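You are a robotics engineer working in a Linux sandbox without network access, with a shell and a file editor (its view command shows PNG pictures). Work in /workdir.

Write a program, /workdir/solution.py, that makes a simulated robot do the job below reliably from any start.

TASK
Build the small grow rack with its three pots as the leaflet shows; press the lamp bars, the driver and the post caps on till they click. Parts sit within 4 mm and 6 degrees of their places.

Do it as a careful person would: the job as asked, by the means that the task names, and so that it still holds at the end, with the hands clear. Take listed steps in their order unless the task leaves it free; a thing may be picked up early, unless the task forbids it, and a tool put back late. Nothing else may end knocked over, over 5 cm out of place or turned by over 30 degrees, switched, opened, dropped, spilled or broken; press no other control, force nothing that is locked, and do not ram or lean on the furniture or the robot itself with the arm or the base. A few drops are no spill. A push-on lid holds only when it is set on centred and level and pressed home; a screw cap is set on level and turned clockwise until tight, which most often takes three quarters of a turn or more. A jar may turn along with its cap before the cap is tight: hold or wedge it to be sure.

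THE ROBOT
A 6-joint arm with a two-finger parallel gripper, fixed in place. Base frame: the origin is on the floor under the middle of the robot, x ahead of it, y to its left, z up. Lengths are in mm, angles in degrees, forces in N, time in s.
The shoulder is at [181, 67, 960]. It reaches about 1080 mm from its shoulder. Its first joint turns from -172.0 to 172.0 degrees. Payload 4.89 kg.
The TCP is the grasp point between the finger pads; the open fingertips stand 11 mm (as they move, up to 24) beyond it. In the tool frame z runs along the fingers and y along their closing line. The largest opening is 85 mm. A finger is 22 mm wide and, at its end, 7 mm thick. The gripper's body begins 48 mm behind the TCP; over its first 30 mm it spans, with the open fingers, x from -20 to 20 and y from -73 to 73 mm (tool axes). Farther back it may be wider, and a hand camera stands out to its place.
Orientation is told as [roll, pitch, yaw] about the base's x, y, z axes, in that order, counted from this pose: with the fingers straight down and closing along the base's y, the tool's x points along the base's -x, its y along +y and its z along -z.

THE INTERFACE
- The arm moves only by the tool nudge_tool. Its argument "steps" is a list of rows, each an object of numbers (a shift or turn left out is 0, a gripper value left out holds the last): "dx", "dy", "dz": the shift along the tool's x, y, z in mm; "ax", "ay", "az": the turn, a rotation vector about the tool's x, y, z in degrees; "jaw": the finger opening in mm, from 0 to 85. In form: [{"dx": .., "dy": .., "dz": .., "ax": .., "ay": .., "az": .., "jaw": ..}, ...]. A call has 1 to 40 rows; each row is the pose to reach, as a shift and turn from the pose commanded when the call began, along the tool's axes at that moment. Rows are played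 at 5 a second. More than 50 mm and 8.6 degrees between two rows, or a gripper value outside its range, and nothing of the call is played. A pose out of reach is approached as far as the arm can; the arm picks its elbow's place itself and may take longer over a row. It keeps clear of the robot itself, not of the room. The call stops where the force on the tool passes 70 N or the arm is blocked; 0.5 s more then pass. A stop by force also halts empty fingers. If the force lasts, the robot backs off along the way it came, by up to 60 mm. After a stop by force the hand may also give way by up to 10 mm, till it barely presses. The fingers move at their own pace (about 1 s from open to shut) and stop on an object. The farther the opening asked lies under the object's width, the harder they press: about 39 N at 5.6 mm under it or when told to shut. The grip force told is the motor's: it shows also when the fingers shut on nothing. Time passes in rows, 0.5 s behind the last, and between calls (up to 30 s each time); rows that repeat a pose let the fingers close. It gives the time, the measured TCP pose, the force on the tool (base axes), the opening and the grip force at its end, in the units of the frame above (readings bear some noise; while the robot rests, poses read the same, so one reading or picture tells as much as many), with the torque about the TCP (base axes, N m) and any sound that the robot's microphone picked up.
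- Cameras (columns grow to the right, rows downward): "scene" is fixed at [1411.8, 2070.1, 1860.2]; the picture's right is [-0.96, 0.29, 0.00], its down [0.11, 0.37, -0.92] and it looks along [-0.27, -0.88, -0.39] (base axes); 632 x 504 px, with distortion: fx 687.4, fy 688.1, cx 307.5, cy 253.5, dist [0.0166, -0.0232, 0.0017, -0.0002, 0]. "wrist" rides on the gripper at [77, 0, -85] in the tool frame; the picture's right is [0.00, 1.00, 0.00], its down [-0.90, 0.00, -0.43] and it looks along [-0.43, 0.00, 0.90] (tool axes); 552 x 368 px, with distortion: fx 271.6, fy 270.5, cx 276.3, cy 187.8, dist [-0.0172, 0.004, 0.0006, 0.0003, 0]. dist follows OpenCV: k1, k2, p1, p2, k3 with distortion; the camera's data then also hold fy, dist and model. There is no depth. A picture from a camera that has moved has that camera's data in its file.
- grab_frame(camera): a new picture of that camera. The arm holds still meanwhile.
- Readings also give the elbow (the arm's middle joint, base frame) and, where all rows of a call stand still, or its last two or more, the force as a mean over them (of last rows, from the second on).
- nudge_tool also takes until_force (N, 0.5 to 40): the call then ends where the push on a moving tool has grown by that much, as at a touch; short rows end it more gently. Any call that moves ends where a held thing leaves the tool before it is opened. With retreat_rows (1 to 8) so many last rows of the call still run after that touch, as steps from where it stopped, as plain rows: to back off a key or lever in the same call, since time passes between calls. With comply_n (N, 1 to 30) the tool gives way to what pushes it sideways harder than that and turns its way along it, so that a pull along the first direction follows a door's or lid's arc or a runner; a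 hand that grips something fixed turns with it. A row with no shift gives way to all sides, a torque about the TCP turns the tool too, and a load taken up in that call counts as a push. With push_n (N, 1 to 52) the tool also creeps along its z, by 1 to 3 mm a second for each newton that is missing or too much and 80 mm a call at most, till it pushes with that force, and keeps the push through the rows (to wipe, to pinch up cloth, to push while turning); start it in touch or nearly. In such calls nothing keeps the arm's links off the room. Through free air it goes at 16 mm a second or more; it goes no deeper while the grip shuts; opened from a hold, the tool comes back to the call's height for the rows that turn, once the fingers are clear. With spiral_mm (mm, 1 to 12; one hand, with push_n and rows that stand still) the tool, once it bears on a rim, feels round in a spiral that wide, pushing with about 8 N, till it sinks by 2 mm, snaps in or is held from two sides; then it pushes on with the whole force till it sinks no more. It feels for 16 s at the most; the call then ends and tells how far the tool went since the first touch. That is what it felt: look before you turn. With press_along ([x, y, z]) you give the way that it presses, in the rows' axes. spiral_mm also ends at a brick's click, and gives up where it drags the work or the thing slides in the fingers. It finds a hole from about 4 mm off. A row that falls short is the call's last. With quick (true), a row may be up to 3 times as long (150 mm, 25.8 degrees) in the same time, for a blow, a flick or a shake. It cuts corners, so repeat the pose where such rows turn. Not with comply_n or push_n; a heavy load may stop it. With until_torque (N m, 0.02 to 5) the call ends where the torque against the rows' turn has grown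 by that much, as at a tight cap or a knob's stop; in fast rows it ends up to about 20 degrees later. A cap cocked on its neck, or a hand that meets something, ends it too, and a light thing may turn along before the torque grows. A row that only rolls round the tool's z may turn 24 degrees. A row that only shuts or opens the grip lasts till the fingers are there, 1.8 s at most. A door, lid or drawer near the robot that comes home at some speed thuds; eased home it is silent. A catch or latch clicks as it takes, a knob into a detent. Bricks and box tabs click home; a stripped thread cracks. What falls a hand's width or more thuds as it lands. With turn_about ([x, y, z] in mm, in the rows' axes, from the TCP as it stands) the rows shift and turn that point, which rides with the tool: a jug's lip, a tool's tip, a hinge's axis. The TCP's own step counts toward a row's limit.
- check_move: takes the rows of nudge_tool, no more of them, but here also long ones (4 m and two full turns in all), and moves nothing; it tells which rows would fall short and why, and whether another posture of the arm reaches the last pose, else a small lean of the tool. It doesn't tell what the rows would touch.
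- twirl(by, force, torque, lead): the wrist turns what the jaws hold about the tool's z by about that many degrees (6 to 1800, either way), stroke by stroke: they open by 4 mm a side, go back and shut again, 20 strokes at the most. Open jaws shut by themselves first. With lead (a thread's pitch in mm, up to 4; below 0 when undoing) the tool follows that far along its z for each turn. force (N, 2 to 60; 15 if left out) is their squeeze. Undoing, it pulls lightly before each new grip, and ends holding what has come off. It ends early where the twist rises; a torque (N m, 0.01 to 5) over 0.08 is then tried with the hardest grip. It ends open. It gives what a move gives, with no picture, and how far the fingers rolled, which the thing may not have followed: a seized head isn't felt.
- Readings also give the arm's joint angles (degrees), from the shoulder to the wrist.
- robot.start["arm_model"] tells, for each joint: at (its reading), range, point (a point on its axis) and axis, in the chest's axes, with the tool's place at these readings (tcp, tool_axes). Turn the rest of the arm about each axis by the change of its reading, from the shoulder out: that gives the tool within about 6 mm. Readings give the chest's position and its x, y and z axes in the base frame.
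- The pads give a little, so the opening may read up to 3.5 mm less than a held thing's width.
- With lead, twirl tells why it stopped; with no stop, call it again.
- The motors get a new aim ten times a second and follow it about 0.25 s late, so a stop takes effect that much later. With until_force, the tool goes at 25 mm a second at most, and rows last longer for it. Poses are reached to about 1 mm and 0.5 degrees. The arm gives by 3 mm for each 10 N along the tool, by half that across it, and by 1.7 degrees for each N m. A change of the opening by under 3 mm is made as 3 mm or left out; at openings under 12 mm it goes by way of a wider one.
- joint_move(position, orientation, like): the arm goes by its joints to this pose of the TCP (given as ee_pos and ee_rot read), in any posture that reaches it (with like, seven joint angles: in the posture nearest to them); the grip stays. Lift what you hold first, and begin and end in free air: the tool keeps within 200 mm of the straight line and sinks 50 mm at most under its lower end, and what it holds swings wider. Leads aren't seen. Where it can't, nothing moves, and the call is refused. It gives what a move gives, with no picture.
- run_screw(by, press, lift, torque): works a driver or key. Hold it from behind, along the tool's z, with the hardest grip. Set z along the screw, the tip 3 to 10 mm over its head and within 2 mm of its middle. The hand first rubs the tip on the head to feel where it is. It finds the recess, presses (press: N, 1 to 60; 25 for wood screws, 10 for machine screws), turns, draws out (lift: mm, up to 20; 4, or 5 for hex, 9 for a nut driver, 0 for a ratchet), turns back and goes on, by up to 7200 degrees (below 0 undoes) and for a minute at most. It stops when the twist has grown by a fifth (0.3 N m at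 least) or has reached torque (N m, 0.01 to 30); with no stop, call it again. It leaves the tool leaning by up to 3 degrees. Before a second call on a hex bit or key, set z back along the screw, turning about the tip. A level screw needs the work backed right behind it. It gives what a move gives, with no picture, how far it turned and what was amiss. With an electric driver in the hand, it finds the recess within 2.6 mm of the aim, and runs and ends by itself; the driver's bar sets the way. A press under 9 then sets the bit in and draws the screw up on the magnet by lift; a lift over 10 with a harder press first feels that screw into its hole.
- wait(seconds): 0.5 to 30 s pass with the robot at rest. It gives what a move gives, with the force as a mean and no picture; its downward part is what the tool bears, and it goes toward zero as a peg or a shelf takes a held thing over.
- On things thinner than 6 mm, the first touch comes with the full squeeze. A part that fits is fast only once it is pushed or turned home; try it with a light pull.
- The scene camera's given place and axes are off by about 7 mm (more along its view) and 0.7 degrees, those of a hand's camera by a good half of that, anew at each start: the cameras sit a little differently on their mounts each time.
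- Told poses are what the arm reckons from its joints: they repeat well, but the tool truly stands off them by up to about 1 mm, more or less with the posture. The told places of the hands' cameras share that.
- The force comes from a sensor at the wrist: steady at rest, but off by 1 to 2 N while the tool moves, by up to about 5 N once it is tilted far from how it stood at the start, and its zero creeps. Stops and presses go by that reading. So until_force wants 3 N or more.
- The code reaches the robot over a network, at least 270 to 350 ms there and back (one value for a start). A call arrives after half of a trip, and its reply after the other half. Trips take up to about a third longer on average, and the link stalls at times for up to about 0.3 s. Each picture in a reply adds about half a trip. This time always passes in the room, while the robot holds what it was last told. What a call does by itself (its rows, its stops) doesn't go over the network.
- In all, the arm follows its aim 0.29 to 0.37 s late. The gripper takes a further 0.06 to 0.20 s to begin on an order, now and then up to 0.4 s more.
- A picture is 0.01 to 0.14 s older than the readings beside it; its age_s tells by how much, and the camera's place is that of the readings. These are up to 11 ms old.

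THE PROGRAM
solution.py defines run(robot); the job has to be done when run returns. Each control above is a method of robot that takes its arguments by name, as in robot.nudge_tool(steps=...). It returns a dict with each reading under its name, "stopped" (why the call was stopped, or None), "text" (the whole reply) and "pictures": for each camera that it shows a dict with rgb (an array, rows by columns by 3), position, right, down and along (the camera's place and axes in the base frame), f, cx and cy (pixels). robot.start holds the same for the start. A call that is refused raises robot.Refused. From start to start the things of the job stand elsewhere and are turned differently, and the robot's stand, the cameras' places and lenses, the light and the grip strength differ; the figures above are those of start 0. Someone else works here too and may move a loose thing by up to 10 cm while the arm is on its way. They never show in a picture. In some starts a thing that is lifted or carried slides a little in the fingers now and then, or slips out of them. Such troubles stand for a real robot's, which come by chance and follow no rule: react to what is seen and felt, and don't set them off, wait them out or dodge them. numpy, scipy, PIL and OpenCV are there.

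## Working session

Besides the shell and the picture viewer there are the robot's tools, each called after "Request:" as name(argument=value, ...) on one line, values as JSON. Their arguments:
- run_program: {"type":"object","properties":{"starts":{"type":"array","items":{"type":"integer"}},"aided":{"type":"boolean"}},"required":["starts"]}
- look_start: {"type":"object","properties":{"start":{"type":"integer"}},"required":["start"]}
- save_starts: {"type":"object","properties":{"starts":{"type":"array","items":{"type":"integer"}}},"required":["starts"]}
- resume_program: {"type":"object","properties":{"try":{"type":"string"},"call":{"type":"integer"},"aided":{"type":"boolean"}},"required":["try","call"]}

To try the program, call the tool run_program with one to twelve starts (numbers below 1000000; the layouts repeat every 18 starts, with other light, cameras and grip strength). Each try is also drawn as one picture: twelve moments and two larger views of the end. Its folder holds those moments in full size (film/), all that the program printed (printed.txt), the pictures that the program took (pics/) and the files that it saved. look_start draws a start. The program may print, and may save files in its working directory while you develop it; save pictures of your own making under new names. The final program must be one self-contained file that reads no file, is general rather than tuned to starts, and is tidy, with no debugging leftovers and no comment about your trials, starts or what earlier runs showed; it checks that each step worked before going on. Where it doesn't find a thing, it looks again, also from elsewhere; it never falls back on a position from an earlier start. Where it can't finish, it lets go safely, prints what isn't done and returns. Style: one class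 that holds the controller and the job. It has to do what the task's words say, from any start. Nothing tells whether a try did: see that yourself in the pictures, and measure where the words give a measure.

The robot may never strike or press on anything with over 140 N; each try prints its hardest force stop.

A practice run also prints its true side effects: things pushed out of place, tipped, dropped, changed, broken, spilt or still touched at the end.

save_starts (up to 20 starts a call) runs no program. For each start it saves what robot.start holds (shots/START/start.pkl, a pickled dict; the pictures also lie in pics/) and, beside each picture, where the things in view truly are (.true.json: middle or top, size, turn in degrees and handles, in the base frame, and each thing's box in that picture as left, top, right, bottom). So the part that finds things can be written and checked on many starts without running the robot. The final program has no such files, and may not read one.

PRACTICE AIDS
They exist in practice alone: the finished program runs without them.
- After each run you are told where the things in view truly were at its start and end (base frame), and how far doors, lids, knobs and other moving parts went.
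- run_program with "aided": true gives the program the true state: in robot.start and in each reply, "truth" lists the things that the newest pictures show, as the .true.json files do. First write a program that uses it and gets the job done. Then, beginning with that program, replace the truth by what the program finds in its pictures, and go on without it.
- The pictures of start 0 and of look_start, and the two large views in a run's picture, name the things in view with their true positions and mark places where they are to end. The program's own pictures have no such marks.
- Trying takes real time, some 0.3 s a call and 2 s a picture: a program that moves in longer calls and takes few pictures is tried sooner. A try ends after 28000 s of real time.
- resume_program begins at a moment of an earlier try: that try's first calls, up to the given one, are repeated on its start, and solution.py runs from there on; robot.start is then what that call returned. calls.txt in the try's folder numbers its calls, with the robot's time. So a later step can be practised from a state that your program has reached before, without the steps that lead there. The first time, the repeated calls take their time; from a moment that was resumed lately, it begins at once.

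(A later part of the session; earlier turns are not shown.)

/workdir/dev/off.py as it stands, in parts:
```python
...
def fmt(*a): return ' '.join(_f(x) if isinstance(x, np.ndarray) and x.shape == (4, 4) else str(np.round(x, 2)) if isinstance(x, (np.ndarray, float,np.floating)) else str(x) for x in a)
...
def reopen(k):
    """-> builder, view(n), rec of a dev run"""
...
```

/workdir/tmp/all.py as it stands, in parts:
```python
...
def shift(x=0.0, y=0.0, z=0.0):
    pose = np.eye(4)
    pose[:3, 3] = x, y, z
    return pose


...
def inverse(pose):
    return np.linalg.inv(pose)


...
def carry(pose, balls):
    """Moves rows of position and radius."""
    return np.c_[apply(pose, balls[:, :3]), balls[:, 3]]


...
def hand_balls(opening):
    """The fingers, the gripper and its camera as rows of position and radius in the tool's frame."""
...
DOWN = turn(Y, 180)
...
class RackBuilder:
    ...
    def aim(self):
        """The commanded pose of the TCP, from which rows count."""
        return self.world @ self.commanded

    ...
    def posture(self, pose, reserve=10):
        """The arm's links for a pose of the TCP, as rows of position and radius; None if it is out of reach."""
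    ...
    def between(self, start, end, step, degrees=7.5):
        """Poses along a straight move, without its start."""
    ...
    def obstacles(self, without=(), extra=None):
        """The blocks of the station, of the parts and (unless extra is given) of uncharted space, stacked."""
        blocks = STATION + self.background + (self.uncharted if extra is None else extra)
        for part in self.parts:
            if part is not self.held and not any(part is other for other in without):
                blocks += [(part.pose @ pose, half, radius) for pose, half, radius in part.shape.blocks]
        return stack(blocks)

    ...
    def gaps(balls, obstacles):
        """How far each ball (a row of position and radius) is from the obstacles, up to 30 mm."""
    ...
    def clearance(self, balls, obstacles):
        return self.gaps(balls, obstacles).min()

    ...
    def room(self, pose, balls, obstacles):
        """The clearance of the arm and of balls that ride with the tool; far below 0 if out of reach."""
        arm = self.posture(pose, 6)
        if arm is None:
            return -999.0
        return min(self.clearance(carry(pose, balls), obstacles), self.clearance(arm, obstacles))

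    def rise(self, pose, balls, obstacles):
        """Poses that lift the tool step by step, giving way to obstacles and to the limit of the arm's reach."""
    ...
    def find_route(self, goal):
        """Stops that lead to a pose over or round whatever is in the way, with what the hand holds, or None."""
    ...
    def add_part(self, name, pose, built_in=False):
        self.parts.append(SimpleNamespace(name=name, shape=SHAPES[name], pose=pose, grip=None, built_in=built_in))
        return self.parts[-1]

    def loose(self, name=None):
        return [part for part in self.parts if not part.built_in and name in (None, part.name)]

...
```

```bash
cd /workdir; cat src/f_handle.py src/g_job.py src/z_run.py
```

```text
    # ---------------------------------------------------------------- measuring a part

    def look_round(self, shape, pose, azimuths=(35, 145), slant=30):
        point = apply(pose, shape.middle + 50 * Z * self.stands(shape, pose))
        return self.look((point, 140 + 0.45 * shape.size, azimuth, slant) for azimuth in azimuths)

    def inspect(self, part):
        """Finds a loose part anew in close pictures."""
        shape, middle = part.shape, apply(part.pose, part.shape.middle)
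        views = self.look_round(shape, part.pose)
        if not self.stands(shape, part.pose):
            views += self.look_at(middle, 140 + 0.3 * shape.size, 110, 0)
        self.forget(part)
        (pose, met), *_ = self.candidates(views, shape, 8, [part.pose], middle)
        if met < shape.sure * self.strictness:
            self.phantoms.append((shape, middle))
            raise self.Failed(f"the {part.name} isn't where it was seen")
        self.parts.append(part)
        part.pose = pose if self.stands(shape, pose) else self.orient(views, shape, pose)
        if angle(part.pose[:3, 2], Z) > 60:
            side = heading(part.pose[:3, 1] if abs(part.pose[2, 1]) < 0.5 else part.pose[:3, 2])
            views += self.look_round(shape, part.pose, side + np.arange(0, 360, 90 if shape.area else 180), 45)
            part.pose = self.orient(views, shape, part.pose)
        dbg('INSPECT', part.name, part.pose)

    def refine(self, views, shape, pose):
        """Fits a loose part's pose closely; one that stands on level ground is taken to stand level."""
        pose, met = self.fit(views, shape, pose, (3, 3, 3, 5, 5, 4), (6, 4, 3, 3))
        level = self.set_down(shape, shift(*pose[:3, 3]) @ turn(Z, heading(pose[:3, 0])))
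        if angle(pose[:3, 2], Z) < 8 and abs(level[2, 3] - pose[2, 3]) < 5:
            level, level_met = self.fit(views, shape, level, (2, 2, 0.3, 0.05, 0.05, 2), (4, 3, 3))
            if level_met > met - 0.06:
                return level, level_met
        return pose, met

    def orient(self, views, shape, pose):
        """Of the like-looking ways that a part may lie, the one that its outline, height and patterns agree with."""
        def likelihood(option):
            return option[1] - self.afloat(shape, option[0]) + 0.15 * self.pattern_match(views, shape, option[0])

        options = [self.refine(views, shape, pose)]
        options += [self.refine(views, shape, self.rolled(shape, options[0][0], roll)) for roll in shape.rolls]
        dbg('ORIENT', *[x for pose, met in options for x in (pose, met, self.pattern_match(views, shape, pose), likelihood((pose, met)))])
        return max((option for option in options if option[0][2, 2] > -0.7 or shape.area), key=likelihood)[0]

    def pattern_match(self, views, shape, pose):
        """How well the faces that should be plain or patterned are so, from -1 to 1."""
        total, weights = 0.0, 0.5
        for view in views:
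            for side in shape.faces:
                points = apply(pose, side.points)
                facing = np.cos(np.radians(angle(pose[:3, :3] @ side.normal, view.pose[:3, 3] - points.mean((0, 1)))))
                pixels = self.project(view, points)
                glaring = self.sample(view.raw.min(2), pixels).mean(0) > 240
                seen = (self.sample(view.free, pixels).min(0) > 0.9) & ~glaring
                if facing > 0.35 and seen.mean() > 0.4:
                    rgb = self.sample(view.rgb, pixels)[:, seen]
                    values = rgb.max(2) + 1
                    if side.dots:
                        contrast = np.ptp(np.percentile(((rgb[..., 0] - rgb[..., 2]) / values).max(0), (20, 90)))
                    else:
                        contrast = np.percentile(np.ptp(values, axis=0) / values.max(0), 65)
                    total += facing * side.sign * np.clip(1.5 * (contrast / side.contrast - 1), -1, 1)
                    weights += facing
        return total / weights

    def review_grip(self, bumped=False):
        """Measures how the held part sits in the fingers, where it may have slid, or swung if it was bumped."""
        part, shape = self.held, self.held.shape
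        self.check_hold()
        view = self.snap()
        down, pads = -view.tool[2, :3] * [1, 0, 1], shift(z=tip_length(part.width) - 6)
        slips = [shift(*down * slide) for slide in shape.slides]
        slips += [pads @ turn(Y, swing) @ inverse(pads) for swing in shape.swings if bumped]
        axes, options = view.tool @ turn(Y, heading(part.taken[[2, 0], 2] + (1e-3, 0))), []
        guesses = [(0, 1, part.taken), (0.04, 1, part.grip)] + [(0.12, 2, slip @ part.taken) for slip in slips]
        for doubt, looseness, guess in guesses:
            spread = np.array(part.plan.grip.play or shape.play) * looseness
            pose, met = self.fit([view], shape, view.tool @ guess, spread, (5, 3, 3), axes, True)
            options.append((met - doubt, inverse(view.tool) @ pose))
        part.grip = max(options, key=lambda option: option[0])[1]
        dbg('GRIP', part.name, part.grip[:3, 3] - part.taken[:3, 3], rotation_vector(part.grip @ inverse(part.taken)), np.array([o[0] for o in options]))

    def check_hold(self):
        if self.reading["width"] < self.held.width - max(1.5, 0.2 * self.held.width):
            raise self.Failed(f"the {self.held.name} has slipped out")

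    # ---------------------------------------------------------------- choosing a grip

    def strain(self, pose, grip, obstacles, lift, bearable=np.inf):
        """The cost of taking or leaving something with the tool at a pose, and the opening to do it with."""
        best, margin = (np.inf, None), 0.5 - 8 * (1 - self.strictness)
        awkward = angle(pose[:3, 2], -Z) / 15 + abs(heading(pose[:3, 0]) % 360 - 270) / 200
        awkward += 4 * sum(np.linalg.norm((pose - snag)[:3] * [20, 20, 20, 1]) < 4 for snag in self.snags)
        if pose[2, 2] > -0.5 or awkward > bearable or any(
                self.posture(end) is None for end in (pose, pose @ shift(z=-grip.hover), shift(z=lift) @ pose)):
            return best
        shut = np.vstack([carry(pose, hand_balls(grip.width)), self.posture(pose)])
        if any(self.clearance(shut + [0, 0, z, 0], obstacles) < margin for z in np.linspace(0, lift, 4)):
            return best
        for gap in (8, 5, 3):
            opening = min(grip.width + 2 * gap, 85)
            way_in = [carry(pose @ shift(z=-back), hand_balls(opening)) for back in np.linspace(0, grip.hover, 3)]
            if awkward + (8 - gap) / 4 < min(best[0], bearable):
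                gaps = np.r_[self.gaps(shut, obstacles), self.gaps(np.vstack(way_in), obstacles)]
                if gaps.min() > margin:
                    tightness = (8 - gap) / 4 + 2 * ramp(gaps.min(), 3, 0) + np.sum(ramp(gaps, 8, 0) ** 2) / 10
                    best = min(best, (awkward + tightness, opening))
        return best

    def best_turn(self, shape, poses, grip, obstacles, lift):
        """Of some poses of a part and their like-looking turns, the best for a grip: cost, opening and pose."""
        best = np.inf, None, None
        options = [pose @ like for pose in poses for like in shape.turns if abs((pose @ like @ grip.pose)[2, 1]) < 0.8]
        for pose in sorted(options, key=lambda pose: (pose @ grip.pose)[1, 0]):
            cost, opening = self.strain(pose @ grip.pose, grip, obstacles, lift, best[0])
            if cost < best[0]:
                best = cost, opening, pose
        return best

    @staticmethod
    def lift(shape):
        """How far a part goes straight up before it is carried off."""
        return 20 if shape.height < 100 else 40

    def takes(self, shape, pose, grips, obstacles):
        """The ways to take a part at a pose, the best first."""
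        ways = []
        for grip in grips:
            cost, opening, start = self.best_turn(shape, [pose], grip, obstacles, self.lift(shape))
            if cost < np.inf:
                ways.append(SimpleNamespace(cost=cost + grip.cost, grip=grip, start=start, opening=opening))
        return sorted(ways, key=lambda way: way.cost)

    def plan(self, part, takes, goals, lift):
        """The best of some ways to take a part that also brings it to one of some goals, or None."""
        obstacles, best = self.obstacles([part]), None
        for take in takes:
            if best is None or take.cost < best.total:
                cost, release, end = self.best_turn(part.shape, goals, take.grip, obstacles, lift)
                if take.cost + cost < (best.total if best else np.inf):
                    best = SimpleNamespace(**vars(take), total=take.cost + cost, end=end, release=release)
        return best

    def handy(self, part, pose):
        """Whether a part at a pose will be easy to take or to right, even beside the finished rack."""
        shape, tilt = part.shape, angle(pose[:3, 2], Z)
        grips = shape.grips + [grip for grip in shape.spare_grips if grip.slant < tilt - 20 or part.name == "bar"]
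        takes = self.takes(shape, pose, grips, self.obstacles([part, *self.loose("post")], FINISHED_RACK))
        return bool(takes) and takes[0].cost < (4 if tilt < 45 else 10)

    def plan_relay(self, part):
        """The best way to bring a part to a free spot on the mat, as nearly upright as can be, or None."""
        shape, tilt = part.shape, angle(part.pose[:3, 2], Z)
        takes = self.takes(shape, part.pose, shape.grips + shape.spare_grips, self.obstacles([part]))
        obstacles = self.obstacles([part], FINISHED_RACK)
        spots = [np.array([x, y, 0.0]) for x in range(MAT[0] + 37, MAT[1], 30) for y in range(MAT[2] + 33, 60, 30)]
        spots.sort(key=lambda spot: np.linalg.norm(spot - part.pose[:3, 3]))
        rests = [turn(X, rest) for rest in shape.rests if rest == shape.rests[0] or abs(rest) < tilt - 30]
        if tilt > 45 and part.name != "post":
            rests.append(shift(*-part.pose[:3, 3]) @ part.pose)
        for rest in rests if takes else ():
            lean = angle(rest[:3, 2], Z)
            falls = 10 < lean < 60
            plans, tried = [], 0
            for spot in spots:
                goals = (self.lay(shape, shift(*spot) @ turn(Z, yaw) @ rest)
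                         for yaw in range(0, 360 if lean else 360 // len(shape.turns), 30))
                goals = [shift(z=3 * falls) @ goal for goal in goals if self.has_room(shape, goal, obstacles)]
                goals = [goal for goal in goals if falls or self.handy(part, goal)]
                if goals:
                    tried += 1
                    plans += filter(None, [self.plan(part, takes, goals, 30)])
                if tried > 30 or len(plans) > 3:
                    break
            if plans:
                return min(plans, key=lambda plan: plan.total)
        return None

    def has_room(self, shape, pose, obstacles):
        """Whether a part would lie steady at a pose, with free space all round it."""
        points = apply(pose, shape.hull[::3])
        ground = self.ground(points + [[[-8, -8, 0]], [[8, 8, 0]]])
        if ground.max() != 0 or ground.min() < 0 and not shape.bridges or points[:, 1].min() < BENCH[2] + 20:
            return False
        points[:, 2] = 22
        return self.clearance(np.c_[points, np.full(len(points), 20)], obstacles) > 0

    # ---------------------------------------------------------------- taking and leaving

    def pick(self, part, plan):
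        """Takes a part and lifts it."""
        dbg('PLAN', plan.total, plan.grip.pose, plan.start, plan.end, plan.opening, plan.release)
        target = plan.start @ plan.grip.pose
        self.set_jaw(plan.opening)
        self.travel(target @ shift(z=-plan.grip.hover))
        if not self.stands(part.shape, part.pose):
            pose, met = self.fit([self.snap()], part.shape, plan.start, (2, 2, 0.3, 0.1, 0.1, 1), (8, 4, 3))
            dbg('HOVER', part.name, plan.start, pose, met)
            if met < 0.4 * part.shape.sure:
                raise self.Failed(f"the {part.name} has been moved")
        if all(self.feel(target[:3, 3] - self.aim[:3, 3], 6, step) for step in (4, 2)):
            self.snags.append(target)
            raise self.Failed(f"the fingers met something on their way to the {part.name}")
        self.set_jaw(0)
        if abs(self.reading["width"] - plan.grip.width) > min(4, 0.6 * plan.grip.width):
            self.snags.append(target)
            raise self.Failed(f"the fingers missed the {part.name}")
        nominal = inverse(plan.grip.pose)
        offset = apply(inverse(self.tool), target[:3, 3]) * [1, 0, 1]
        part.grip = part.taken = shift(*offset) @ nominal
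        self.held, part.width, part.plan = part, self.reading["width"], plan
        self.move(shift(z=self.lift(part.shape)) @ self.aim, step=8)
        self.review_grip()
        sag = self.lift(part.shape) - self.height_over(plan.start)
        if sag > 5:
            self.move(shift(z=sag) @ self.aim, step=8)

    def height_over(self, goal):
        return apply(self.tool @ self.held.grip, self.held.shape.middle)[2] - apply(goal, self.held.shape.middle)[2]

    def insert(self, goal, entry, clicks=False):
        """Lowers the held part into its place; entry is the height over it at which it may meet a rim."""
        part = self.held
        self.travel(shift(z=entry + 25) @ goal @ inverse(part.grip))
        self.clicked = False
        for k, (x, y, slack) in enumerate(PROBES):
            self.review_grip(bumped=k > 0)
            self.move(shift(x, y, entry + 6) @ goal @ inverse(part.grip), step=10)
            self.feel(-(entry + 12) * Z, 6, 1.5)
            dbg('DOWN', part.name, inverse(goal) @ self.tool @ part.grip)
            if clicks and self.height_over(goal) < entry - 1.5 + 2 * slack:
                self.press(self.height_over(goal) + 2)
                dbg('PRESS', part.name, inverse(goal) @ self.tool @ part.grip, self.clicked)
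            elif 3 < self.height_over(goal) < entry - 4:
                self.feel(-(self.height_over(goal) + 6) * Z, 14, 1.5)
                dbg('DOWN2', part.name, inverse(goal) @ self.tool @ part.grip)
            self.check_hold()
            if self.height_over(goal) < 3 + slack * (not clicks) or clicks and self.clicked:
                return
            self.move(shift(z=entry + 8 - self.height_over(goal)) @ self.aim, step=8)
        raise self.Failed(f"the {part.name} won't go into its place")

    def press(self, way):
        """Presses down over a way, harder and harder, until a click is heard."""
        bottom = self.tool[2, 3] - way
        for force in (14, 24, 38):
            if not self.clicked:
                self.feel((bottom - 0.35 * force - self.aim[2, 3]) * Z, force, 1)
                dbg('STAGE', force, self.tool[2, 3] - bottom, self.clicked)

    def press_home(self, part):
        """Presses a part that lies in its place with the shut fingers until it clicks."""
        reach = part.shape.core[-1, 0]
        tips = grips(0, part.shape.height + 2)
        for x in (0, reach * 0.8, -reach * 0.8) if reach > 30 else (0, 0):
            takes = self.takes(part.shape, part.pose @ shift(x), tips, self.obstacles([part]))
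            if takes and not self.clicked:
                above = shift(z=10) @ takes[0].start @ takes[0].grip.pose
                self.set_jaw(0)
                self.travel(above)
                self.press(18)
                dbg('FINGER', part.name, self.tool, self.clicked)
                self.move(shift(z=30) @ above, step=15)
        if not self.clicked:
            raise self.Failed(f"the {part.name} hasn't clicked")

    def put_down(self, goal):
        """Lowers the held part until it bears on the mat."""
        part = self.held
        self.travel(shift(z=30) @ goal @ inverse(part.grip))
        self.review_grip()
        self.move(shift(z=12) @ goal @ inverse(part.grip), step=10)
        self.feel(-20 * Z, 4, 1.5)
        dbg('PUT', part.name, goal, self.tool @ part.grip)

    def let_go(self, opening):
        """Opens the fingers and draws them back; from a part that is to fall over they go nearly level."""
        part, self.held = self.held, None
        part.pose = self.tool @ part.grip
        self.set_jaw(opening)
        back = -part.plan.grip.hover * self.aim[:3, 2]
        if 25 < angle(part.pose[:3, 2], Z) < 60:
            self.move(shift(*back[:2], 3) @ self.aim, step=4)
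            back = back[2] * Z
        self.move(shift(*back) @ self.aim, step=8)

    # ---------------------------------------------------------------- the job

    def relay(self, part):
        """Moves a part to where it is better to take, righting it as far as one grip can. Tells whether it could."""
        plan = self.plan_relay(part)
        if plan:
            self.pick(part, plan)
            self.put_down(plan.end)
            self.let_go(plan.release)
        return bool(plan)

    def tidy(self):
        """Moves the small parts that the growing rack would shut in."""
        self.survey()
        for part in self.loose("cap") + self.loose("driver") + self.loose("collar"):
            if part.pose[1, 3] > -110 and abs(part.pose[0, 3]) < 220 and not self.handy(part, part.pose):
                self.inspect(part)
                if not self.handy(part, part.pose):
                    self.relay(part)

    def free_hand(self):
        """Puts back what the hand still holds, or else sets it down where it is, and draws the fingers away."""
        part = self.held
        if part:
            try:
                self.check_hold()
                if part.name == "post" and part.plan.start[2, 2] > 0.9:
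                    self.insert(part.plan.start, 25)
                else:
                    self.put_down(part.plan.start)
            except self.Failed:
                if self.reading["width"] > part.width / 2:
                    self.feel(-max(self.aim[2, 3], 1) * Z, 4, 3)
        self.held = None
        self.set_jaw(part.plan.opening if part else max(self.jaw, self.reading["width"] + 6))
        balls, obstacles = hand_balls(self.reading["width"]), self.obstacles(extra=[])
        away = self.aim @ shift(z=-25)
        if self.room(away, balls, obstacles) > min(self.room(self.aim, balls, obstacles), 10) - 1:
            self.move(away, step=10)
        self.move(*self.corners([pose for k, pose in enumerate(self.rise(self.aim, balls, obstacles))
                                 if k < 3 or pose[2, 3] < 170]), step=25)

    def fetch(self, step, goal):
        """Takes a part for a step, after righting it or bringing it within reach if need be. Gives the plan."""
        if not self.loose(step.name):
            self.phantoms = []
            raise self.Failed(f"no {step.name} is to be seen")
        part = min(self.loose(step.name), key=lambda part: np.linalg.norm(part.pose[:2, 3] - goal[:2, 3]))
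        for _ in range(5):
            self.inspect(part)
            takes = self.takes(part.shape, part.pose, part.shape.grips, self.obstacles([part]))
            plan = self.plan(part, takes, [goal], step.entry + 25)
            if plan:
                self.pick(part, plan)
                return plan
            if not self.relay(part):
                break
        raise self.Failed(f"the {step.name} can't be taken")

    def confirm(self, part, goal):
        """Checks in new pictures that a part sits in its place, and follows the base shelf if it has been nudged."""
        shape = part.shape
        views = self.look_round(shape, goal)
        base, met = self.fit(views, self.base.shape, self.base.pose, (1, 1, 0.01, 0.01, 0.01, 0.5))
        dbg('BASE', base, met)
        if met > 0.6:
            self.base.pose = base
        spread = (0.6, 0.6, 1, 0.4, 0.4, 0.01) if part.name == "post" else (1.5, 1.5, 0.7, 0.1, 0.1, 2)
        seated, met = self.fit(views, shape, goal, spread)
        other, other_met = self.fit(views, shape, part.pose, (4, 4, 4, 6, 6, 4), (10, 6, 4, 3, 3))
        dbg('CHECK', part.name, goal, seated, met, other, other_met)
        part.pose = other if other_met > met + 0.2 else seated
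        if (max(met, other_met) < 0.6 * shape.sure or angle(part.pose[:3, 2], Z) > 5
                or np.linalg.norm(apply(part.pose, shape.middle) - apply(goal, shape.middle)) > 3.5):
            raise self.Failed(f"the {part.name} doesn't sit in its place")

    def build_in(self, step):
        """Does a step of the leaflet and gives the part that it took."""
        self.survey()
        carrier = self.done[step.carrier].pose
        goal = (carrier if carrier[0, 0] > 0 else carrier @ turn(Z, 180)) @ step.place
        dbg('=====', step.name, goal)
        plan = self.fetch(step, goal)
        part = self.held
        self.insert(plan.end, step.entry, step.clicks)
        self.let_go(plan.release)
        if step.clicks and self.clicked:
            part.pose = plan.end
        else:
            self.confirm(part, plan.end)
            if step.clicks:
                self.press_home(part)
        part.built_in = True
        return part

    def persist(self, action, *arguments):
        """Does something; after a mishap it frees the hand and tries again, with everything to be found anew."""
        for attempt in range(1, ATTEMPTS + 1):
            self.strictness = 1.06 - 0.06 * attempt
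            try:
                return action(*arguments)
            except self.Failed as trouble:
                dbg('TROUBLE', trouble)
                with suppress(self.Failed):
                    self.free_hand()
                self.uncharted = UNCHARTED
                if attempt == ATTEMPTS:
                    raise
                print(f"Trying again: {trouble}.")
        return None

    def build(self):
        try:
            self.persist(self.calibrate)
            for label, step in LEAFLET.items():
                if label in ("tray", "post 1", "frame"):
                    with suppress(self.Failed):
                        self.persist(self.tidy)
                if label == "post 1":
                    self.reference = self.persist(self.look, WATCHING_LOOKS)
                self.done[label] = self.persist(self.build_in, step)
            print("The rack is built.")
        except self.Failed as trouble:
            print(f"Stopped: {trouble}. Not done: {', '.join(label for label in LEAFLET if label not in self.done)}.")
        with suppress(self.Failed):
            self.look_at(100 * Z, 330, 90, 40)


def run(robot):
    RackBuilder(robot).build()
```

```bash
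cd /workdir; cat dev/off.py; grep -n "TROUBLE\|PLAN\|=====\|PUT\|DROPPED" runs/039_start3/log.txt | cut -c1-220 | tail -40; grep "^parts" runs/039_start3/log.txt | tail -1
```

```text
import sys,glob,pickle,time
sys.path.insert(0,'/workdir/dev')
import geo
src=''.join(open(f).read() for f in sorted(glob.glob('/workdir/src/[a-y]_*.py')))
exec(compile(src,'/workdir/tmp/all.py','exec')); open('/workdir/tmp/all.py','w').write(src)
def _f(T): return f"[{T[0,3]:.1f} {T[1,3]:.1f} {T[2,3]:.1f}|{' '.join('%.1f' % a for a in Rotation.from_matrix(T[:3,:3]).as_euler('xyz', degrees=True))}]"
def fmt(*a): return ' '.join(_f(x) if isinstance(x, np.ndarray) and x.shape == (4, 4) else str(np.round(x, 2)) if isinstance(x, (np.ndarray, float,np.floating)) else str(x) for x in a)
VERB=[0]
def dbg(*a):
    if VERB[0]: print(fmt(*a))
NM={'drip tray':'tray','tapered collar':'collar','lamp frame':'frame','lamp bar':'bar','clip-on driver':'driver','chrome post':'post','post cap':'cap'}
def load(n):
    d=pickle.load(open(f'/workdir/data/s{n}.pkl','rb')); st=pickle.load(open(f'/workdir/shots/{n}/start.pkl','rb'))
    b=RackBuilder(SimpleNamespace(start=st))
    vs=[b.make_view(s['pic'],85) for s in d]
    for v,s in zip(vs,d): v.name=s['name']
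    b.balance_colours(vs[:4])
    o=d[4]['o']; c=o+(-215*geo.U+130*geo.V); W=shift(c[0],c[1],748)@turn(Z,-135)
    b.world=inverse(W); b.finger_margin=7
    for v in vs: b.develop(v)
    b.fit_mount(vs[5:8]+vs[9:13],0.2); b.fit_mount(vs[5:8]+vs[9:13],0.2)
    for v in vs: b.develop(v)
    tr={}
    for t in d[4]['all']+[t for s in d for t in (s['truth'] or [])]:
        tr[(t['name'],tuple(t['centre']))]=t
    truth=[SimpleNamespace(name=NM.get(t['name'],t['name']),c=apply(b.world,t['centre']),yaw=(t['yaw']+135+180)%360-180,tilt=t['tilt'],z=np.array(t['foot_top_z'])-748) for t in tr.values()]
    b.uncharted=[]
    return b,vs,truth
def mosaic(b,vs,z,area=(-560,560,-300,260),cell=1.0,img=None):
    acc=0;w=0
    for v in vs:
        im,ok=b.from_above(v,v.rgb if img is None else img(v),area,z,cell)
        x,y=np.meshgrid(np.arange(area[0],area[1],cell),np.arange(area[2],area[3],cell))
        k=ok/(1+((x-v.pose[0,3])**2+(y-v.pose[1,3])**2)/100**2)**4
        acc=acc+im.reshape(*k.shape,-1)*k[...,None]; w=w+k[...,None]
    return np.clip(acc/(w+1e-12),0,255).astype(np.uint8)[::-1,:,::-1]
def overlay(b,v,items,scale=2):
    im=cv2.resize(np.clip(v.rgb,0,255).astype(np.uint8)[:,:,::-1],None,fx=scale,fy=scale,interpolation=cv2.INTER_CUBIC).copy()
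    for shape,pose in items:
        pts=b.outline(v,pose,shape)[0]
        for p in (b.project(v,apply(pose,pts))+.5)*scale-.5:
            if abs(p).max()<5000: cv2.circle(im,tuple(np.round(p).astype(int)),1 if scale>1 else 0,(0,0,255),-1)
    return im
def crop(b,v,items,centre,half,size=300):
    c=b.project(v,np.array(centre,float)); r=half*v.lens[0,0]/np.linalg.norm(v.pose[:3,3]-centre); s=size/2/r
    M=np.array([[s,0,size/2-s*c[0]],[0,s,size/2-s*c[1]]])
    im=cv2.warpAffine(np.clip((v.rgb/255)**.75*255,0,255).astype(np.uint8)[:,:,::-1].copy(),M,(size,size),flags=cv2.INTER_CUBIC)
    for shape,pose in items:
        for p in b.project(v,apply(pose,b.outline(v,pose,shape)[0]))@M[:,:2].T+M[:,2]:
            if abs(p).max()<5000: cv2.circle(im,tuple(np.round(p).astype(int)),1,(0,0,255),-1)
    return im
import json
def run_dir(k):
    return sorted(glob.glob(f'/workdir/runs/{k}*' if '_' in str(k) or str(k).isdigit() else k))[-1]
def reopen(k):
    """-> builder, view(n), rec of a dev run"""
    d=run_dir(k); R=pickle.load(open(d+'/rec.pkl','rb')); st=pickle.load(open('/workdir/shots/0/start.pkl','rb'))
    b=RackBuilder(SimpleNamespace(start=st)); b.mount=R['mount']; b.links=R['links']; b.world=R['world']; b.finger_margin=7
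    b.background=R['background']; b.uncharted=[]; cache={}
    def view(n,state=False):
        op,W,b.mount_error,b.gain,parts,held=R['views'][n]; b.world=W
        b.parts=[SimpleNamespace(name=a,shape=SHAPES[a],pose=p,built_in=c,grip=None) for a,p,c in parts]
        if n not in cache:
            f=sorted(glob.glob(d+'/pics/*_wrist.json'),key=lambda f:int(f.split('/')[-1].split('_')[0]))[1+sorted(R['views']).index(n)]
            p=json.load(open(f)); p['rgb']=cv2.imread(f[:-4]+'png')[:,:,::-1].copy()
            cache[n]=b.make_view(p,op); cache[n].n=n; cache[n].held=held
        return cache[n]
    return b,view,R
import re
def surveys(k):
    """[(pic numbers, line no)] of each survey of a dev run"""
    out=[];cur=[]
    for i,l in enumerate(open(run_dir(k)+'/log.txt').read().splitlines()):
        m=re.match(r'  #(\d+) pic',l)
        if m: cur.append(int(m[1]))
        elif l.startswith('parts'): out.append(cur); cur=[]
        elif l.startswith(('TROUBLE','CHECK','DOWN','PUT','INSPECT')): cur=[]
    return out
47:===== tray [0.0 0.0 24.0|0.0 0.0 0.0]
57:PLAN 1.06 [-0.0 -41.0 30.1|180.0 0.0 180.0] [455.5 3.0 -3.5|4.1 -1.0 98.8] [0.0 0.0 24.0|0.0 0.0 180.0] 18.5 18.5
62:TROUBLE the tray has been moved
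90:===== tray [0.0 0.0 24.0|0.0 0.0 0.0]
100:PLAN 1.01 [-0.0 -41.0 30.1|180.0 0.0 180.0] [506.5 -68.6 -8.2|0.0 -0.0 96.9] [0.0 0.0 24.0|0.0 0.0 180.0] 18.5 18.5
125:===== kale pot [-74.3 -0.1 27.7|0.0 -0.0 -0.1]
135:PLAN 0.22 [-0.0 0.0 42.4|180.0 0.0 180.0] [304.4 83.2 0.1|0.0 -0.0 130.4] [-74.3 -0.1 27.7|-0.0 -0.0 89.9] 68 68
160:===== shiso pot [-0.3 -0.2 27.7|0.0 -0.0 -0.1]
170:PLAN 0.57 [-0.0 0.0 42.4|180.0 0.0 180.0] [360.2 -171.3 0.2|0.0 -0.0 113.7] [-0.3 -0.2 27.7|-0.0 0.0 179.9] 68 68
195:===== radish pot [73.7 -0.3 27.7|0.0 -0.0 -0.1]
205:PLAN 0.46 [-0.0 0.0 42.4|180.0 0.0 180.0] [272.9 -56.8 0.1|0.0 0.0 87.6] [73.7 -0.3 27.7|-0.0 0.0 179.9] 68 68
242:===== post [135.1 62.2 6.0|-0.0 0.0 -0.1]
249:PLAN 0.0 [-0.0 0.0 165.1|180.0 0.0 180.0] [-215.0 65.0 0.0|0.0 0.0 90.0] [135.1 62.2 6.0|0.0 0.0 89.9] 28 28
258:DROPPED post [-98.2 64.2 65.2|-0.0 0.0 89.9]
261:TROUBLE drop post
297:===== post [135.1 62.2 6.0|-0.0 0.0 -0.1]
312:PLAN 8.28 [-21.6 0.0 65.0|-0.0 90.0 0.0] [-112.1 159.6 0.0|86.3 77.4 94.4] [246.5 -55.3 6.0|-0.0 88.7 60.0] 28 28
327:PUT post [246.5 -55.3 6.0|-0.0 88.7 60.0] [246.3 -55.1 9.0|8.1 88.5 67.8]
345:PLAN 10.19 [-20.4 0.0 107.1|180.0 50.0 180.0] [241.9 -52.6 7.0|-69.8 87.3 -8.9] [135.1 62.2 6.0|0.0 0.0 89.9] 28 28
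347:TROUBLE no free way for the arm
383:===== post [135.1 62.2 6.0|-0.0 0.0 -0.1]
398:PLAN 11.4 [-20.4 0.0 107.1|180.0 50.0 180.0] [242.1 -52.6 7.0|-82.6 83.4 -21.7] [135.1 62.2 6.0|0.0 0.0 89.9] 28 28
400:TROUBLE no free way for the arm
436:===== post [135.1 62.2 6.0|-0.0 0.0 -0.1]
451:PLAN 11.23 [-20.4 0.0 107.1|180.0 50.0 180.0] [242.0 -52.7 7.0|-81.8 83.8 -20.9] [135.1 62.2 6.0|0.0 0.0 89.9] 28 28
453:TROUBLE no free way for the arm
489:===== post [135.1 62.2 6.0|-0.0 0.0 -0.1]
504:PLAN 11.0 [-20.4 0.0 107.1|180.0 50.0 180.0] [241.8 -52.8 7.1|-81.1 84.3 -20.3] [135.1 62.2 6.0|0.0 0.0 89.9] 28 28
506:TROUBLE no free way for the arm
542:===== post [135.1 62.2 6.0|-0.0 0.0 -0.1]
557:PLAN 11.13 [-20.4 0.0 107.1|180.0 50.0 180.0] [242.2 -52.2 7.1|-82.0 83.5 -21.0] [135.1 62.2 6.0|0.0 0.0 89.9] 28 28
559:TROUBLE no free way for the arm
595:===== post [135.1 62.2 6.0|-0.0 0.0 -0.1]
610:PLAN 11.36 [-20.4 0.0 107.1|180.0 50.0 180.0] [242.2 -52.6 7.1|-83.1 83.5 -22.1] [135.1 62.2 6.0|0.0 0.0 89.9] 28 28
612:TROUBLE no free way for the arm
parts base [0.1 0.4 -0.0|-0.0 0.0 -0.1] tray [-0.3 -0.2 23.7|-0.0 0.0 179.9] kale pot [-74.1 0.1 27.6|0.0 -0.0 90.4] shiso pot [-0.5 -0.6 27.5|-0.0 -0.0 179.8] radish pot [73.6 0.2 27.8|-0.0 -0.0 179.8] frame [-427.9 -70.4 -1.3|0.1 0.1 148.1] bar [0.7 -185.6 7.4|-0.8 -0.2 -0.0] bar [0.8 -130.1 7.2|0.8 0.2 0.1] driver [212.4 53.1 1.1|-1.1 -1.4 166.8] collar [163.2 -177.0 1.4|-0.2 0.8 -0.1] collar [208.4 -60.4 1.4|-1.1 0.6 -0.8] collar [208.4 -179.6 1.2|-0.6 0.4 -1.2] collar [293.0 -132.1 1.2|-1.9 1.6 0.2] cap [196.5 -222.1 0.7|-1.8 -0.2 -0.4] cap [-145.8 -251.5 -7.6|7.0 -0.7 149.2] cap [138.3 -122.7 -0.7|1.9 -3.2 -0.3] cap [-154.7 -125.4 -0.4|2.8 -1.2 0.2] post [-215.0 -130.0 0.0|0.0 0.0 0.0] post [-215.0 -65.0 0.0|0.0 0.0 0.0] post [-215.0 0.0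 0.0|0.0 0.0 0.0] post [244.3 -52.0 7.1|-80.5 83.6 -19.3]
```

```bash
cd /workdir; cat src/e_find.py; cat dev/tail.py
```

```text
    # ---------------------------------------------------------------- finding the parts

    def mosaic(self, views, images, z, cell):
        """Images laid onto the bench's plan at height z, each spot taken from the cameras most nearly over it."""
        x, y = np.meshgrid(np.arange(*PLAN[:2], cell), np.arange(*PLAN[2:], cell))
        total, weights = 0.0, 1e-12
        for view, image in zip(views, images):
            laid, valid = self.from_above(view, image, PLAN, z, cell)
            weight = valid / (1 + ((x - view.pose[0, 3]) ** 2 + (y - view.pose[1, 3]) ** 2) / 100 ** 2) ** 4
            total, weights = total + np.atleast_3d(laid) * weight[..., None], weights + weight[..., None]
        return (total / weights).astype(np.float32)

    def spot_long(self, views, shape, cell=2.0):
        """Rough poses of a long part, from how its plan matches the edges that are seen from above."""
        z, by_colour = shape.plan[0, 2], shape.plan_colour
        plan = self.mosaic(views, [self.colour(v, by_colour) if by_colour else v.rgb for v in views], z - 2, cell)
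        slopes = np.atleast_3d(cv2.Sobel(plan, -1, 1, 0) + 1j * cv2.Sobel(plan, -1, 0, 1)) / 8
        field = slopes[..., 0] if by_colour else (slopes ** 2).sum(2)
        field = gaussian_filter(field / (abs(field) + (0.15 if by_colour else 60)), 1.0)
        spectrum = fft2(field.astype(np.complex64), (384, 768))
        best, yaws = np.zeros(field.shape), np.zeros(field.shape)
        for yaw in np.arange(0, 180, 1.5):
            points, along = apply(turn(Z, yaw), shape.plan[:, :3]), apply(turn(Z, yaw), shape.plan[:, 3:6])
            template = np.zeros(spectrum.shape, np.complex64)
            columns, rows = np.round(points[:, :2] / cell).astype(int).T
            np.add.at(template, (rows, columns), (1j * along[:, 0] - along[:, 1]) ** (1 if by_colour else 2))
            score = ifft2(spectrum * fft2(template).conj()).real[:len(field), :field.shape[1]] / len(points)
            best, yaws = np.maximum(best, score), np.where(score > best, yaw, yaws)
        rows, columns = np.nonzero((best == maximum_filter(best, 7)) & (best > 0.12))
        poses = []
        for k in np.argsort(-best[rows, columns])[:40]:
            place = shift(PLAN[0] + cell * columns[k], PLAN[2] + cell * rows[k]) @ turn(Z, yaws[rows[k], columns[k]])
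            poses += [self.lay(shape, place @ attitude) for attitude in shape.attitudes]
        return poses

    def spot_fallen(self, views, shape, cell=4.0):
        """Rough poses of posts that have fallen: the rods in space on which the new edges of all views agree."""
        levels, total, weights = np.arange(-4, shape.height, cell), 0.0, 1.0
        for view in views:
            layers = np.array([self.from_above(view, view.news, WATCHED, z, cell) for z in levels])
            total, weights = total + layers[:, 0] * layers[:, 1], weights + layers[:, 1]
        score, corner = (total / weights).T, np.array([*WATCHED[::2], levels[0]])
        obstacles = self.obstacles(extra=[])
        seeds = np.array(np.unravel_index(np.argsort(-score, None)[:9000], score.shape)).T
        seeds = seeds[self.gaps(np.pad(corner + cell * seeds, ((0, 0), (0, 1))), obstacles) > 3][:2000]
        ways = [np.eye(4)] + [turn(Z, yaw) @ turn(Y, tilt) for yaw in range(0, 180, 4) for tilt in range(34, 147, 4)]
        along = np.linspace(-0.48, 0.48, 22)[:, None, None] * shape.height / cell
        scores = np.array([map_coordinates(score, (seeds + along * way[:3, 2]).T, order=0).mean(1) for way in ways])
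        poses, middles = [], []
        for k in np.argsort(-scores.max(0)):
            middle, way = corner + cell * seeds[k], scores[:, k].argmax()
            if scores[way, k] > 0.45 and all(np.linalg.norm(middle - other) > 10 for other in middles):
                middles.append(middle)
                if way or self.clearance(np.array([[*middle[:2], 12, 6]]), obstacles) > 0:
                    poses.append(shift(*middle) @ ways[way] @ shift(*-shape.middle) if way else shift(*middle[:2]))
        return poses

    def spot_small(self, views, shape):
        """Rough poses of a small part, from the patches of its colour."""
        found = []
        for view in views:
            fit = self.colour(view, shape.colour) * view.free
            mask = cv2.morphologyEx((fit > 0.5).astype(np.uint8), cv2.MORPH_CLOSE, np.ones((5, 5), np.uint8))
            _, _, stats, middles = cv2.connectedComponentsWithStats(mask)
            for pixels, middle in zip(stats[1:, cv2.CC_STAT_AREA], middles[1:]):
                place = self.drop(view, middle, shape.height / 2)
                area = pixels * (np.linalg.norm(place - view.pose[:3, 3]) / view.lens[0, 0]) ** 2
                if shape.area[0] < area < shape.area[1] and self.on_bench(place):
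                    for group in shape.attitudes:
                        poses = [self.lay(shape, shift(*place) @ attitude) for attitude in group]
                        found.append(max((self.slide(view, shape, pose) for pose in poses), key=lambda item: item[0]))
        return [pose for score, pose in sorted(found, key=lambda item: -item[0]) if score > 0.15]

    def slide(self, view, shape, pose):
        """Shifts a pose level to where its silhouette matches the shape's colour best. Gives the match too."""
        middle = apply(pose, shape.middle)
        mask = self.paint(view, pose, shape.solids).astype(np.float32)
        left, top, width, height = cv2.boundingRect(mask.astype(np.uint8))
        if width == 0:
            return 0.0, pose
        pad, reach = 8, max(width, height) // 2
        mask = np.pad(mask[top:top + height, left:left + width], pad)
        kernel = mask - cv2.GaussianBlur(mask, (0, 0), 2.5)
        image = np.pad(self.colour(view, shape.colour), pad + reach)
        scores = cv2.matchTemplate(image[top:top + len(mask) + 2 * reach, left:left + mask.shape[1] + 2 * reach],
                                   kernel, cv2.TM_CCORR) / np.sum(kernel * mask)
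        _, score, _, at = cv2.minMaxLoc(scores)
        return score, shift(*(self.drop(view, self.project(view, middle) + at - reach, middle[2]) - middle)) @ pose

    @staticmethod
    def on_bench(place):
        return BENCH[0] < place[0] < BENCH[1] and BENCH[2] - 5 < place[1] < BENCH[3]

    @staticmethod
    def ground(points):
        """The height of the bench, the mat or the bars' rests under some points."""
        x, y = points[..., 0], points[..., 1]
        on_mat = (MAT[0] < x) & (x < MAT[1]) & (MAT[2] < y) & (y < MAT[3])
        return np.where(on_mat, np.where((abs(abs(x) - 70) < 6) & (abs(y + 157) < 42), 7.0, 0.0), BENCH_LEVEL)

    def set_down(self, shape, pose):
        """A pose moved up or down until the part just bears on what is under it."""
        points = apply(pose, shape.hull)
        return shift(z=np.max(self.ground(points) - points[:, 2])) @ pose

    def lay(self, shape, frame):
        """The pose of a part that bears on the ground, turned like a frame and with its middle over it."""
        return self.set_down(shape, frame @ shift(*-shape.middle))

    def seeing(self, views, points, most=3):
        """The views that show most of some points, the nearest first."""
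        views = [view for view in views if self.sample(view.free, self.project(view, [points])).mean() > 0.5]
        return sorted(views, key=lambda view: np.linalg.norm(view.pose[:3, 3] - points.mean(0)))[:most]

    def vacant(self, shape, pose, without=()):
        """Whether a part could lie there: on the bench, and not inside anything else, which a thin post may graze."""
        gaps = np.sort(self.gaps(np.pad(apply(pose, shape.core), ((0, 0), (0, 1))), self.obstacles(without, [])))
        return self.on_bench(apply(pose, shape.middle)) and gaps[3 * (shape is SHAPES["post"])] > 2

    def candidates(self, views, shape, most, hints, near=None):
        """Poses in which the views show a kind of part and how well they fit, the best first.

        hints are poses in which such a part has been before. If near is given, only poses near that point count.
        """
        revisited = [view for view in views if view.news is not None]
        if revisited and shape is SHAPES["post"]:
            rough = self.spot_fallen(revisited, shape)
            hints, rough = hints + rough[:1], rough[1:]
        else:
            rough = (self.spot_small if shape.area else self.spot_long)(views, shape)
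        fits = []
        for k, pose in enumerate(hints + [pose for pose in rough if self.vacant(shape, pose)]):
            middle = apply(pose, shape.middle)
            known = any(np.linalg.norm(apply(other, shape.hull) - apply(pose, shape.hull), axis=1).max() < 2
                        for other, _ in fits)
            if len(fits) < most + len(hints) and not known and (near is None or np.linalg.norm(middle - near) < 25):
                fits.append(self.weigh(self.seeing(views, apply(pose, shape.core)), shape, pose, k < len(hints)))
        dbg('candidates', *[x for f in sorted(fits, key=lambda item: -item[1])[:most // 6 + 2] for x in f])
        return sorted(fits, key=lambda item: -item[1])

    def weigh(self, views, shape, pose, known):
        """A rough pose fitted to some views, and how well it fits. A post or a known part may be off the ground."""
        if shape is not SHAPES["post"]:
            tilt = 2 if shape.size > 40 else 8
            fitted, met = self.fit(views, shape, pose, (6, 6, 3, tilt, tilt, 6), (7, 4, 3, 3))
            return fitted, met - self.afloat(shape, fitted) * (pose[2, 3] < 15 or not known)
        if not self.stands(shape, pose):
            fitted, met = self.fit(views, shape, pose, (4, 4, 4, 3, 3, 3), (6, 4, 3))
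            return fitted, met + (0.04 if known else -0.06)
        if np.linalg.norm(HOLDER - pose[:2, 3], axis=1).min() > 1:
            return self.fit(views, shape, pose, (3, 3, 0.01, 0.01, 0.01, 0.01), (5, 4, 3))
        return pose, ramp(self.fit(views, shape, pose, (0.01,) * 6, (3,))[1], 0.25, 0.65)

    @staticmethod
    def rolled(shape, pose, degrees):
        return pose @ shift(*shape.middle) @ turn(X, degrees) @ shift(*-shape.middle)

    def afloat(self, shape, pose):
        """How much it speaks against a pose that the part wouldn't bear on the ground in it."""
        return 0.2 * ramp(abs(self.set_down(shape, pose)[2, 3] - pose[2, 3]), 1, 4.5)

    def detect(self, views, name, hints, strictness=1.0):
        """Adds the parts of a kind that the views show and that aren't known yet."""
        shape, built = SHAPES[name], [part for part in self.parts if part.built_in and part.name != name]
        for pose, met in self.candidates(views, shape, 12 * self.lacking(name), hints) if self.lacking(name) else ():
            letdowns = sum(other is shape and np.linalg.norm(apply(pose, shape.middle) - place) < 20
                           for other, place in self.phantoms)
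            if (self.lacking(name) and met > shape.sure * self.strictness * (strictness + 0.25 * letdowns)
                    and self.vacant(shape, pose, built if pose[2, 3] > 15 else ())):
                self.add_part(name, pose)

    def add_part(self, name, pose, built_in=False):
        self.parts.append(SimpleNamespace(name=name, shape=SHAPES[name], pose=pose, grip=None, built_in=built_in))
        return self.parts[-1]

    def loose(self, name=None):
        return [part for part in self.parts if not part.built_in and name in (None, part.name)]

    def lacking(self, name):
        return PARTS[name] - sum(part.name == name for part in self.parts)

    def forget(self, *parts):
        self.parts = [part for part in self.parts if not any(part is other for other in parts)]

    def survey(self):
        """Looks over the bench unless it is charted, and again from other sides while a part is missing."""
        if not self.uncharted:
            return
        views = self.look([((x, -90, 0), 360, 90, 18) for x in (420, 210, 0, -210, -420)] + [HOLDER_LOOK])
        self.background = self.map_background(views)
        before = self.loose()
        self.forget(*before)
        if self.lacking("post"):
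            views += [view for earlier in self.reference for view in self.revisit(earlier)]
        for looks, strictness in zip(((), *FURTHER_LOOKS), (1.2, 1.1, 1.0)):
            if any(self.lacking(name) for name in PARTS):
                views += [view for x, y, azimuth in looks for view in self.look_at((x, y, 0), 320, azimuth, 25)]
                for name in PARTS:
                    hints = [shift(x, y) for x, y in HOLDER] * (name == "post")
                    self.detect(views, name, hints + [part.pose for part in before if part.name == name], strictness)
        self.uncharted = []
        dbg('parts', *[x for part in self.parts for x in (part.name, part.pose)])

    def revisit(self, earlier):
        """A list of one picture from where an earlier one was taken, with its new edges marked, or an empty list."""
        def edges(view):
            shades = np.log(view.rgb + 25)
            return np.linalg.norm(np.dstack([cv2.Sobel(shades, -1, 1, 0), cv2.Sobel(shades, -1, 0, 1)]), axis=2)

        route = self.find_route(earlier.tool)
        if route is None:
            return []
        self.move(*route)
        view = self.snap()
        pixels = self.project(earlier, self.drop(view, np.dstack(np.meshgrid(*map(np.arange, view.size))), 10))
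        growth = edges(view) - 1.2 * self.sample(cv2.dilate(edges(earlier), np.ones((3, 3), np.uint8)), pixels)
        view.news = cv2.morphologyEx(ramp(growth, 0.2, 0.6), cv2.MORPH_CLOSE, np.ones((5, 5), np.uint8))
        return [view]

    def map_background(self, views):
        """Blocks for the leaflet and the cloth, from where broad white begins behind the mat."""
        cell = 4
        white = self.mosaic(views, [self.colour(view, "white") for view in views], BENCH_LEVEL, cell)[..., 0] > 0.6
        white[:(MAT[3] + 8 - PLAN[2]) // cell] = False
        white = cv2.morphologyEx(white.astype(np.uint8), cv2.MORPH_CLOSE, np.ones((3, 3), np.uint8))
        white = cv2.morphologyEx(white, cv2.MORPH_OPEN, np.ones((5, 9), np.uint8))
        blocks = [block(*BENCH[:2], 250, 440, 0, 330)]
        for column in range(0, white.shape[1], 10):
            rows = np.nonzero(white[:, column:column + 10].any(1))[0]
            if len(rows):
                x, y = PLAN[0] + column * cell, PLAN[2] + rows[0] * cell
                blocks += [block(x, x + 10 * cell, y + back, 440, BENCH_LEVEL, top)
                           for back, top in ((0, 35), (18, 110), (58, 330))]
        return blocks



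# ================= development only
import warnings; warnings.simplefilter("ignore", UserWarning)
import pickle as _pk, traceback as _tb, time as _time
_LOG = []; _FITS = []
def _f(T): return f"[{T[0,3]:.1f} {T[1,3]:.1f} {T[2,3]:.1f}|{' '.join('%.1f' % a for a in Rotation.from_matrix(T[:3,:3]).as_euler('xyz', degrees=True))}]"
def dbg(*a): _LOG.append(' '.join(_f(x) if isinstance(x, np.ndarray) and x.shape == (4, 4) else str(np.round(x, 2)) if isinstance(x, (np.ndarray, float, np.floating)) else str(x) for x in a))
class _Rec:
    def __init__(s, robot): s.r = robot; s.start = robot.start; s.Refused = robot.Refused; s.n = 0; s.b = None; s.views = {}
    def __getattr__(s, name):
        def call(**k):
            r = s.last = getattr(s.r, name)(**k); s.n += 1
            if name == 'grab_frame': dbg(f'  #{s.n} pic')
            elif 'ee_pos' in r:
                s.b.reading = r
                extra = [l.replace("the commanded pose now lies on the row's line, as far along as the tool got", '').replace('the force on the tool changed by as much as was asked', 'FORCE') for l in r['text'].splitlines() if not l.startswith(('t:', 'ee_', 'wrist_f', 'torque', 'width', 'gripper_f', 'joint', 'elbow', 'chest', 'mean', 'joints allow'))]
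                dbg(f'  #{s.n} t{r["t"]} n{len(k.get("steps", ()))}', {a: b for a, b in k.items() if a not in ('steps', 'press_along')} or '', s.b.tool @ DOWN, 'w', r['width'], 'g', r['gripper_force'], 'F', s.b.force.round(1), *extra)
            return r
        return call
def run(robot):
    rec = _Rec(robot); b = rec.b = RackBuilder(rec); t0 = _time.process_time()
    snap, fit = b.snap, b.fit
    def snap2():
        v = snap(); v.n = rec.n; rec.views[v.n] = (v.opening, b.world.copy(), b.mount_error.copy(), b.gain.copy(), [(p.name, p.pose.copy(), p.built_in) for p in b.parts], b.held and (b.held.name, b.held.grip.copy())); return v
    def fit2(views, shape, pose, *a, **k):
        r = fit(views, shape, pose, *a, **k)
        _FITS.append((rec.n, [v.n for v in views], [n for n in SHAPES if SHAPES[n] is shape][0], pose.copy(), r[0].copy(), r[1], a, k)); return r
    b.snap, b.fit = snap2, fit2
    try:
        job(b, rec)
    except Exception:
        dbg(_tb.format_exc()); print(_tb.format_exc()[-300:])
    finally:
        dbg('cpu', _time.process_time() - t0); dbg('WORLD', repr(b.world.tolist()))
        open('log.txt', 'w').write('\n'.join(_LOG))
        _pk.dump(dict(views=rec.views, fits=_FITS, mount=b.mount, links=b.links, world=b.world, background=b.background), open('rec.pkl', 'wb'))
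```

```bash
cd /workdir; export OMP_NUM_THREADS=1 OPENBLAS_NUM_THREADS=1; cat > tmp/r3.py <<'E'
exec(open('/workdir/dev/off.py').read())
b,view,R=reopen('039_start3')
v=view(438)
b.world=R['views'][438][1]
def P(x,y,z,r,p,yw):
    T=shift(x,y,z); T[:3,:3]=Rotation.from_euler('xyz',[r,p,yw],degrees=True).as_matrix(); return T
b.commanded=inverse(b.world)@v.tool
b.reading=dict(b.reading); b.reading['width']=28.1
post=b.add_part('post',P(242.2,-52.6,7.1,-83.1,83.5,-22.1)) if len(b.loose('post'))<4 else None
print([ (p.name, fmt(p.pose)) for p in b.loose('post')])
part=b.loose('post')[-1]
part.pose=P(242.2,-52.6,7.1,-83.1,83.5,-22.1)
takes=b.takes(part.shape,part.pose,part.shape.grips,b.obstacles([part]))
plan=b.plan(part,takes,[shift(135.1,62.2,6)],52)
print(fmt(plan.grip.pose,plan.start,plan.grip.hover))
goal=plan.start@plan.grip.pose@shift(z=-plan.grip.hover)
print(fmt(goal@DOWN, b.aim@DOWN))
balls=hand_balls(28.1); ob=b.obstacles()
print(b.room(goal,balls,ob), b.room(b.aim,balls,ob))
g=b.gaps(carry(goal,balls),ob); print(balls[g.argmin()], carry(goal,balls)[g.argmin()])
print(b.find_route(goal))
for p in b.rise(goal,balls,ob)[:12]: print(fmt(p@DOWN, b.room(p,balls,ob)))
for p in b.between(b.aim,goal,15,6): print(fmt(p@DOWN, b.room(p,balls,ob)))
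E
python3 tmp/r3.py
```

```text
[('post', '[-215.0 -130.0 0.0|0.0 0.0 0.0]'), ('post', '[-215.0 -65.0 0.0|0.0 0.0 0.0]'), ('post', '[-215.0 0.0 0.0|0.0 0.0 0.0]'), ('post', '[242.3 -52.4 7.2|-82.5 84.6 -21.5]')]
[-20.4 0.0 107.1|180.0 50.0 180.0] [242.2 -52.6 7.1|-83.1 83.5 -22.1] 28.81
[298.6 59.1 51.0|-8.3 38.9 55.7] [238.8 49.9 109.0|-0.0 -19.5 -29.3]
-11.12841068217449 30.0
[-11.        14.05      23.473871   0.      ] [285.76670666  59.02207004  24.45806261   0.        ]
None
[298.6 59.1 51.0|-8.3 38.9 55.7] -11.13
[298.6 47.1 63.0|-8.3 38.9 55.7] 0.87
[298.6 35.1 75.0|-8.3 38.9 55.7] 12.87
[298.6 23.1 87.0|-8.3 38.9 55.7] 24.87
[298.6 23.1 99.0|-8.3 38.9 55.7] 24.87
[298.6 23.1 111.0|-8.3 38.9 55.7] 24.87
[298.6 23.1 123.0|-8.3 38.9 55.7] 24.87
[298.6 23.1 135.0|-8.3 38.9 55.7] 24.87
[298.6 23.1 147.0|-8.3 38.9 55.7] 24.94
[298.6 23.1 159.0|-8.3 38.9 55.7] 26.28
[298.6 23.1 171.0|-8.3 38.9 55.7] 29.26
[298.6 23.1 183.0|-8.3 38.9 55.7] 30.0
[241.5 50.3 106.4|-3.2 -18.7 -24.8] 30.0
[244.2 50.7 103.8|-6.3 -17.5 -20.3] 30.0
[247.0 51.1 101.1|-9.1 -16.0 -16.0] 30.0
[249.7 51.6 98.5|-11.8 -14.2 -11.8] 30.0
[252.4 52.0 95.9|-14.2 -12.2 -7.8] 30.0
[255.1 52.4 93.2|-16.3 -9.8 -3.9] 30.0
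[257.8 52.8 90.6|-18.2 -7.3 -0.1] 30.0
[260.5 53.2 87.9|-19.8 -4.6 3.5] 30.0
[263.3 53.7 85.3|-21.1 -1.7 7.0] 27.66
[266.0 54.1 82.7|-22.1 1.3 10.4] 25.52
[268.7 54.5 80.0|-22.9 4.5 13.8] 23.65
[271.4 54.9 77.4|-23.3 7.7 17.1] 22.09
[274.1 55.4 74.8|-23.5 11.0 20.4] 20.9
[276.8 55.8 72.1|-23.3 14.4 23.7] 20.1
[279.6 56.2 69.5|-22.8 17.7 27.1] 19.74
[282.3 56.6 66.8|-22.0 21.0 30.5] 16.47
[285.0 57.0 64.2|-20.8 24.3 34.1] 11.62
[287.7 57.5 61.6|-19.2 27.5 37.9] 6.86
[290.4 57.9 58.9|-17.2 30.7 41.9] 2.2
[293.1 58.3 56.3|-14.7 33.6 46.2] -2.35
[295.9 58.7 53.7|-11.8 36.4 50.8] -6.8
[298.6 59.1 51.0|-8.3 38.9 55.7] -11.13
```

```bash
cd /workdir; export OMP_NUM_THREADS=1 OPENBLAS_NUM_THREADS=1; cat >> tmp/r3.py <<'E'
print('----')
for k in range(len(ob[0])):
    c=b.clearance(carry(goal,balls),[o[k:k+1] for o in ob])
    if c<15: print(k,fmt(ob[0][k],ob[1][k],c))
print(b.room(goal,balls,b.obstacles([part])), b.clearance(b.posture(goal),ob))
E
python3 tmp/r3.py | sed -n '/----/,$p'
```

```text
----
-11.12841068217449 -11.12841068217449
```

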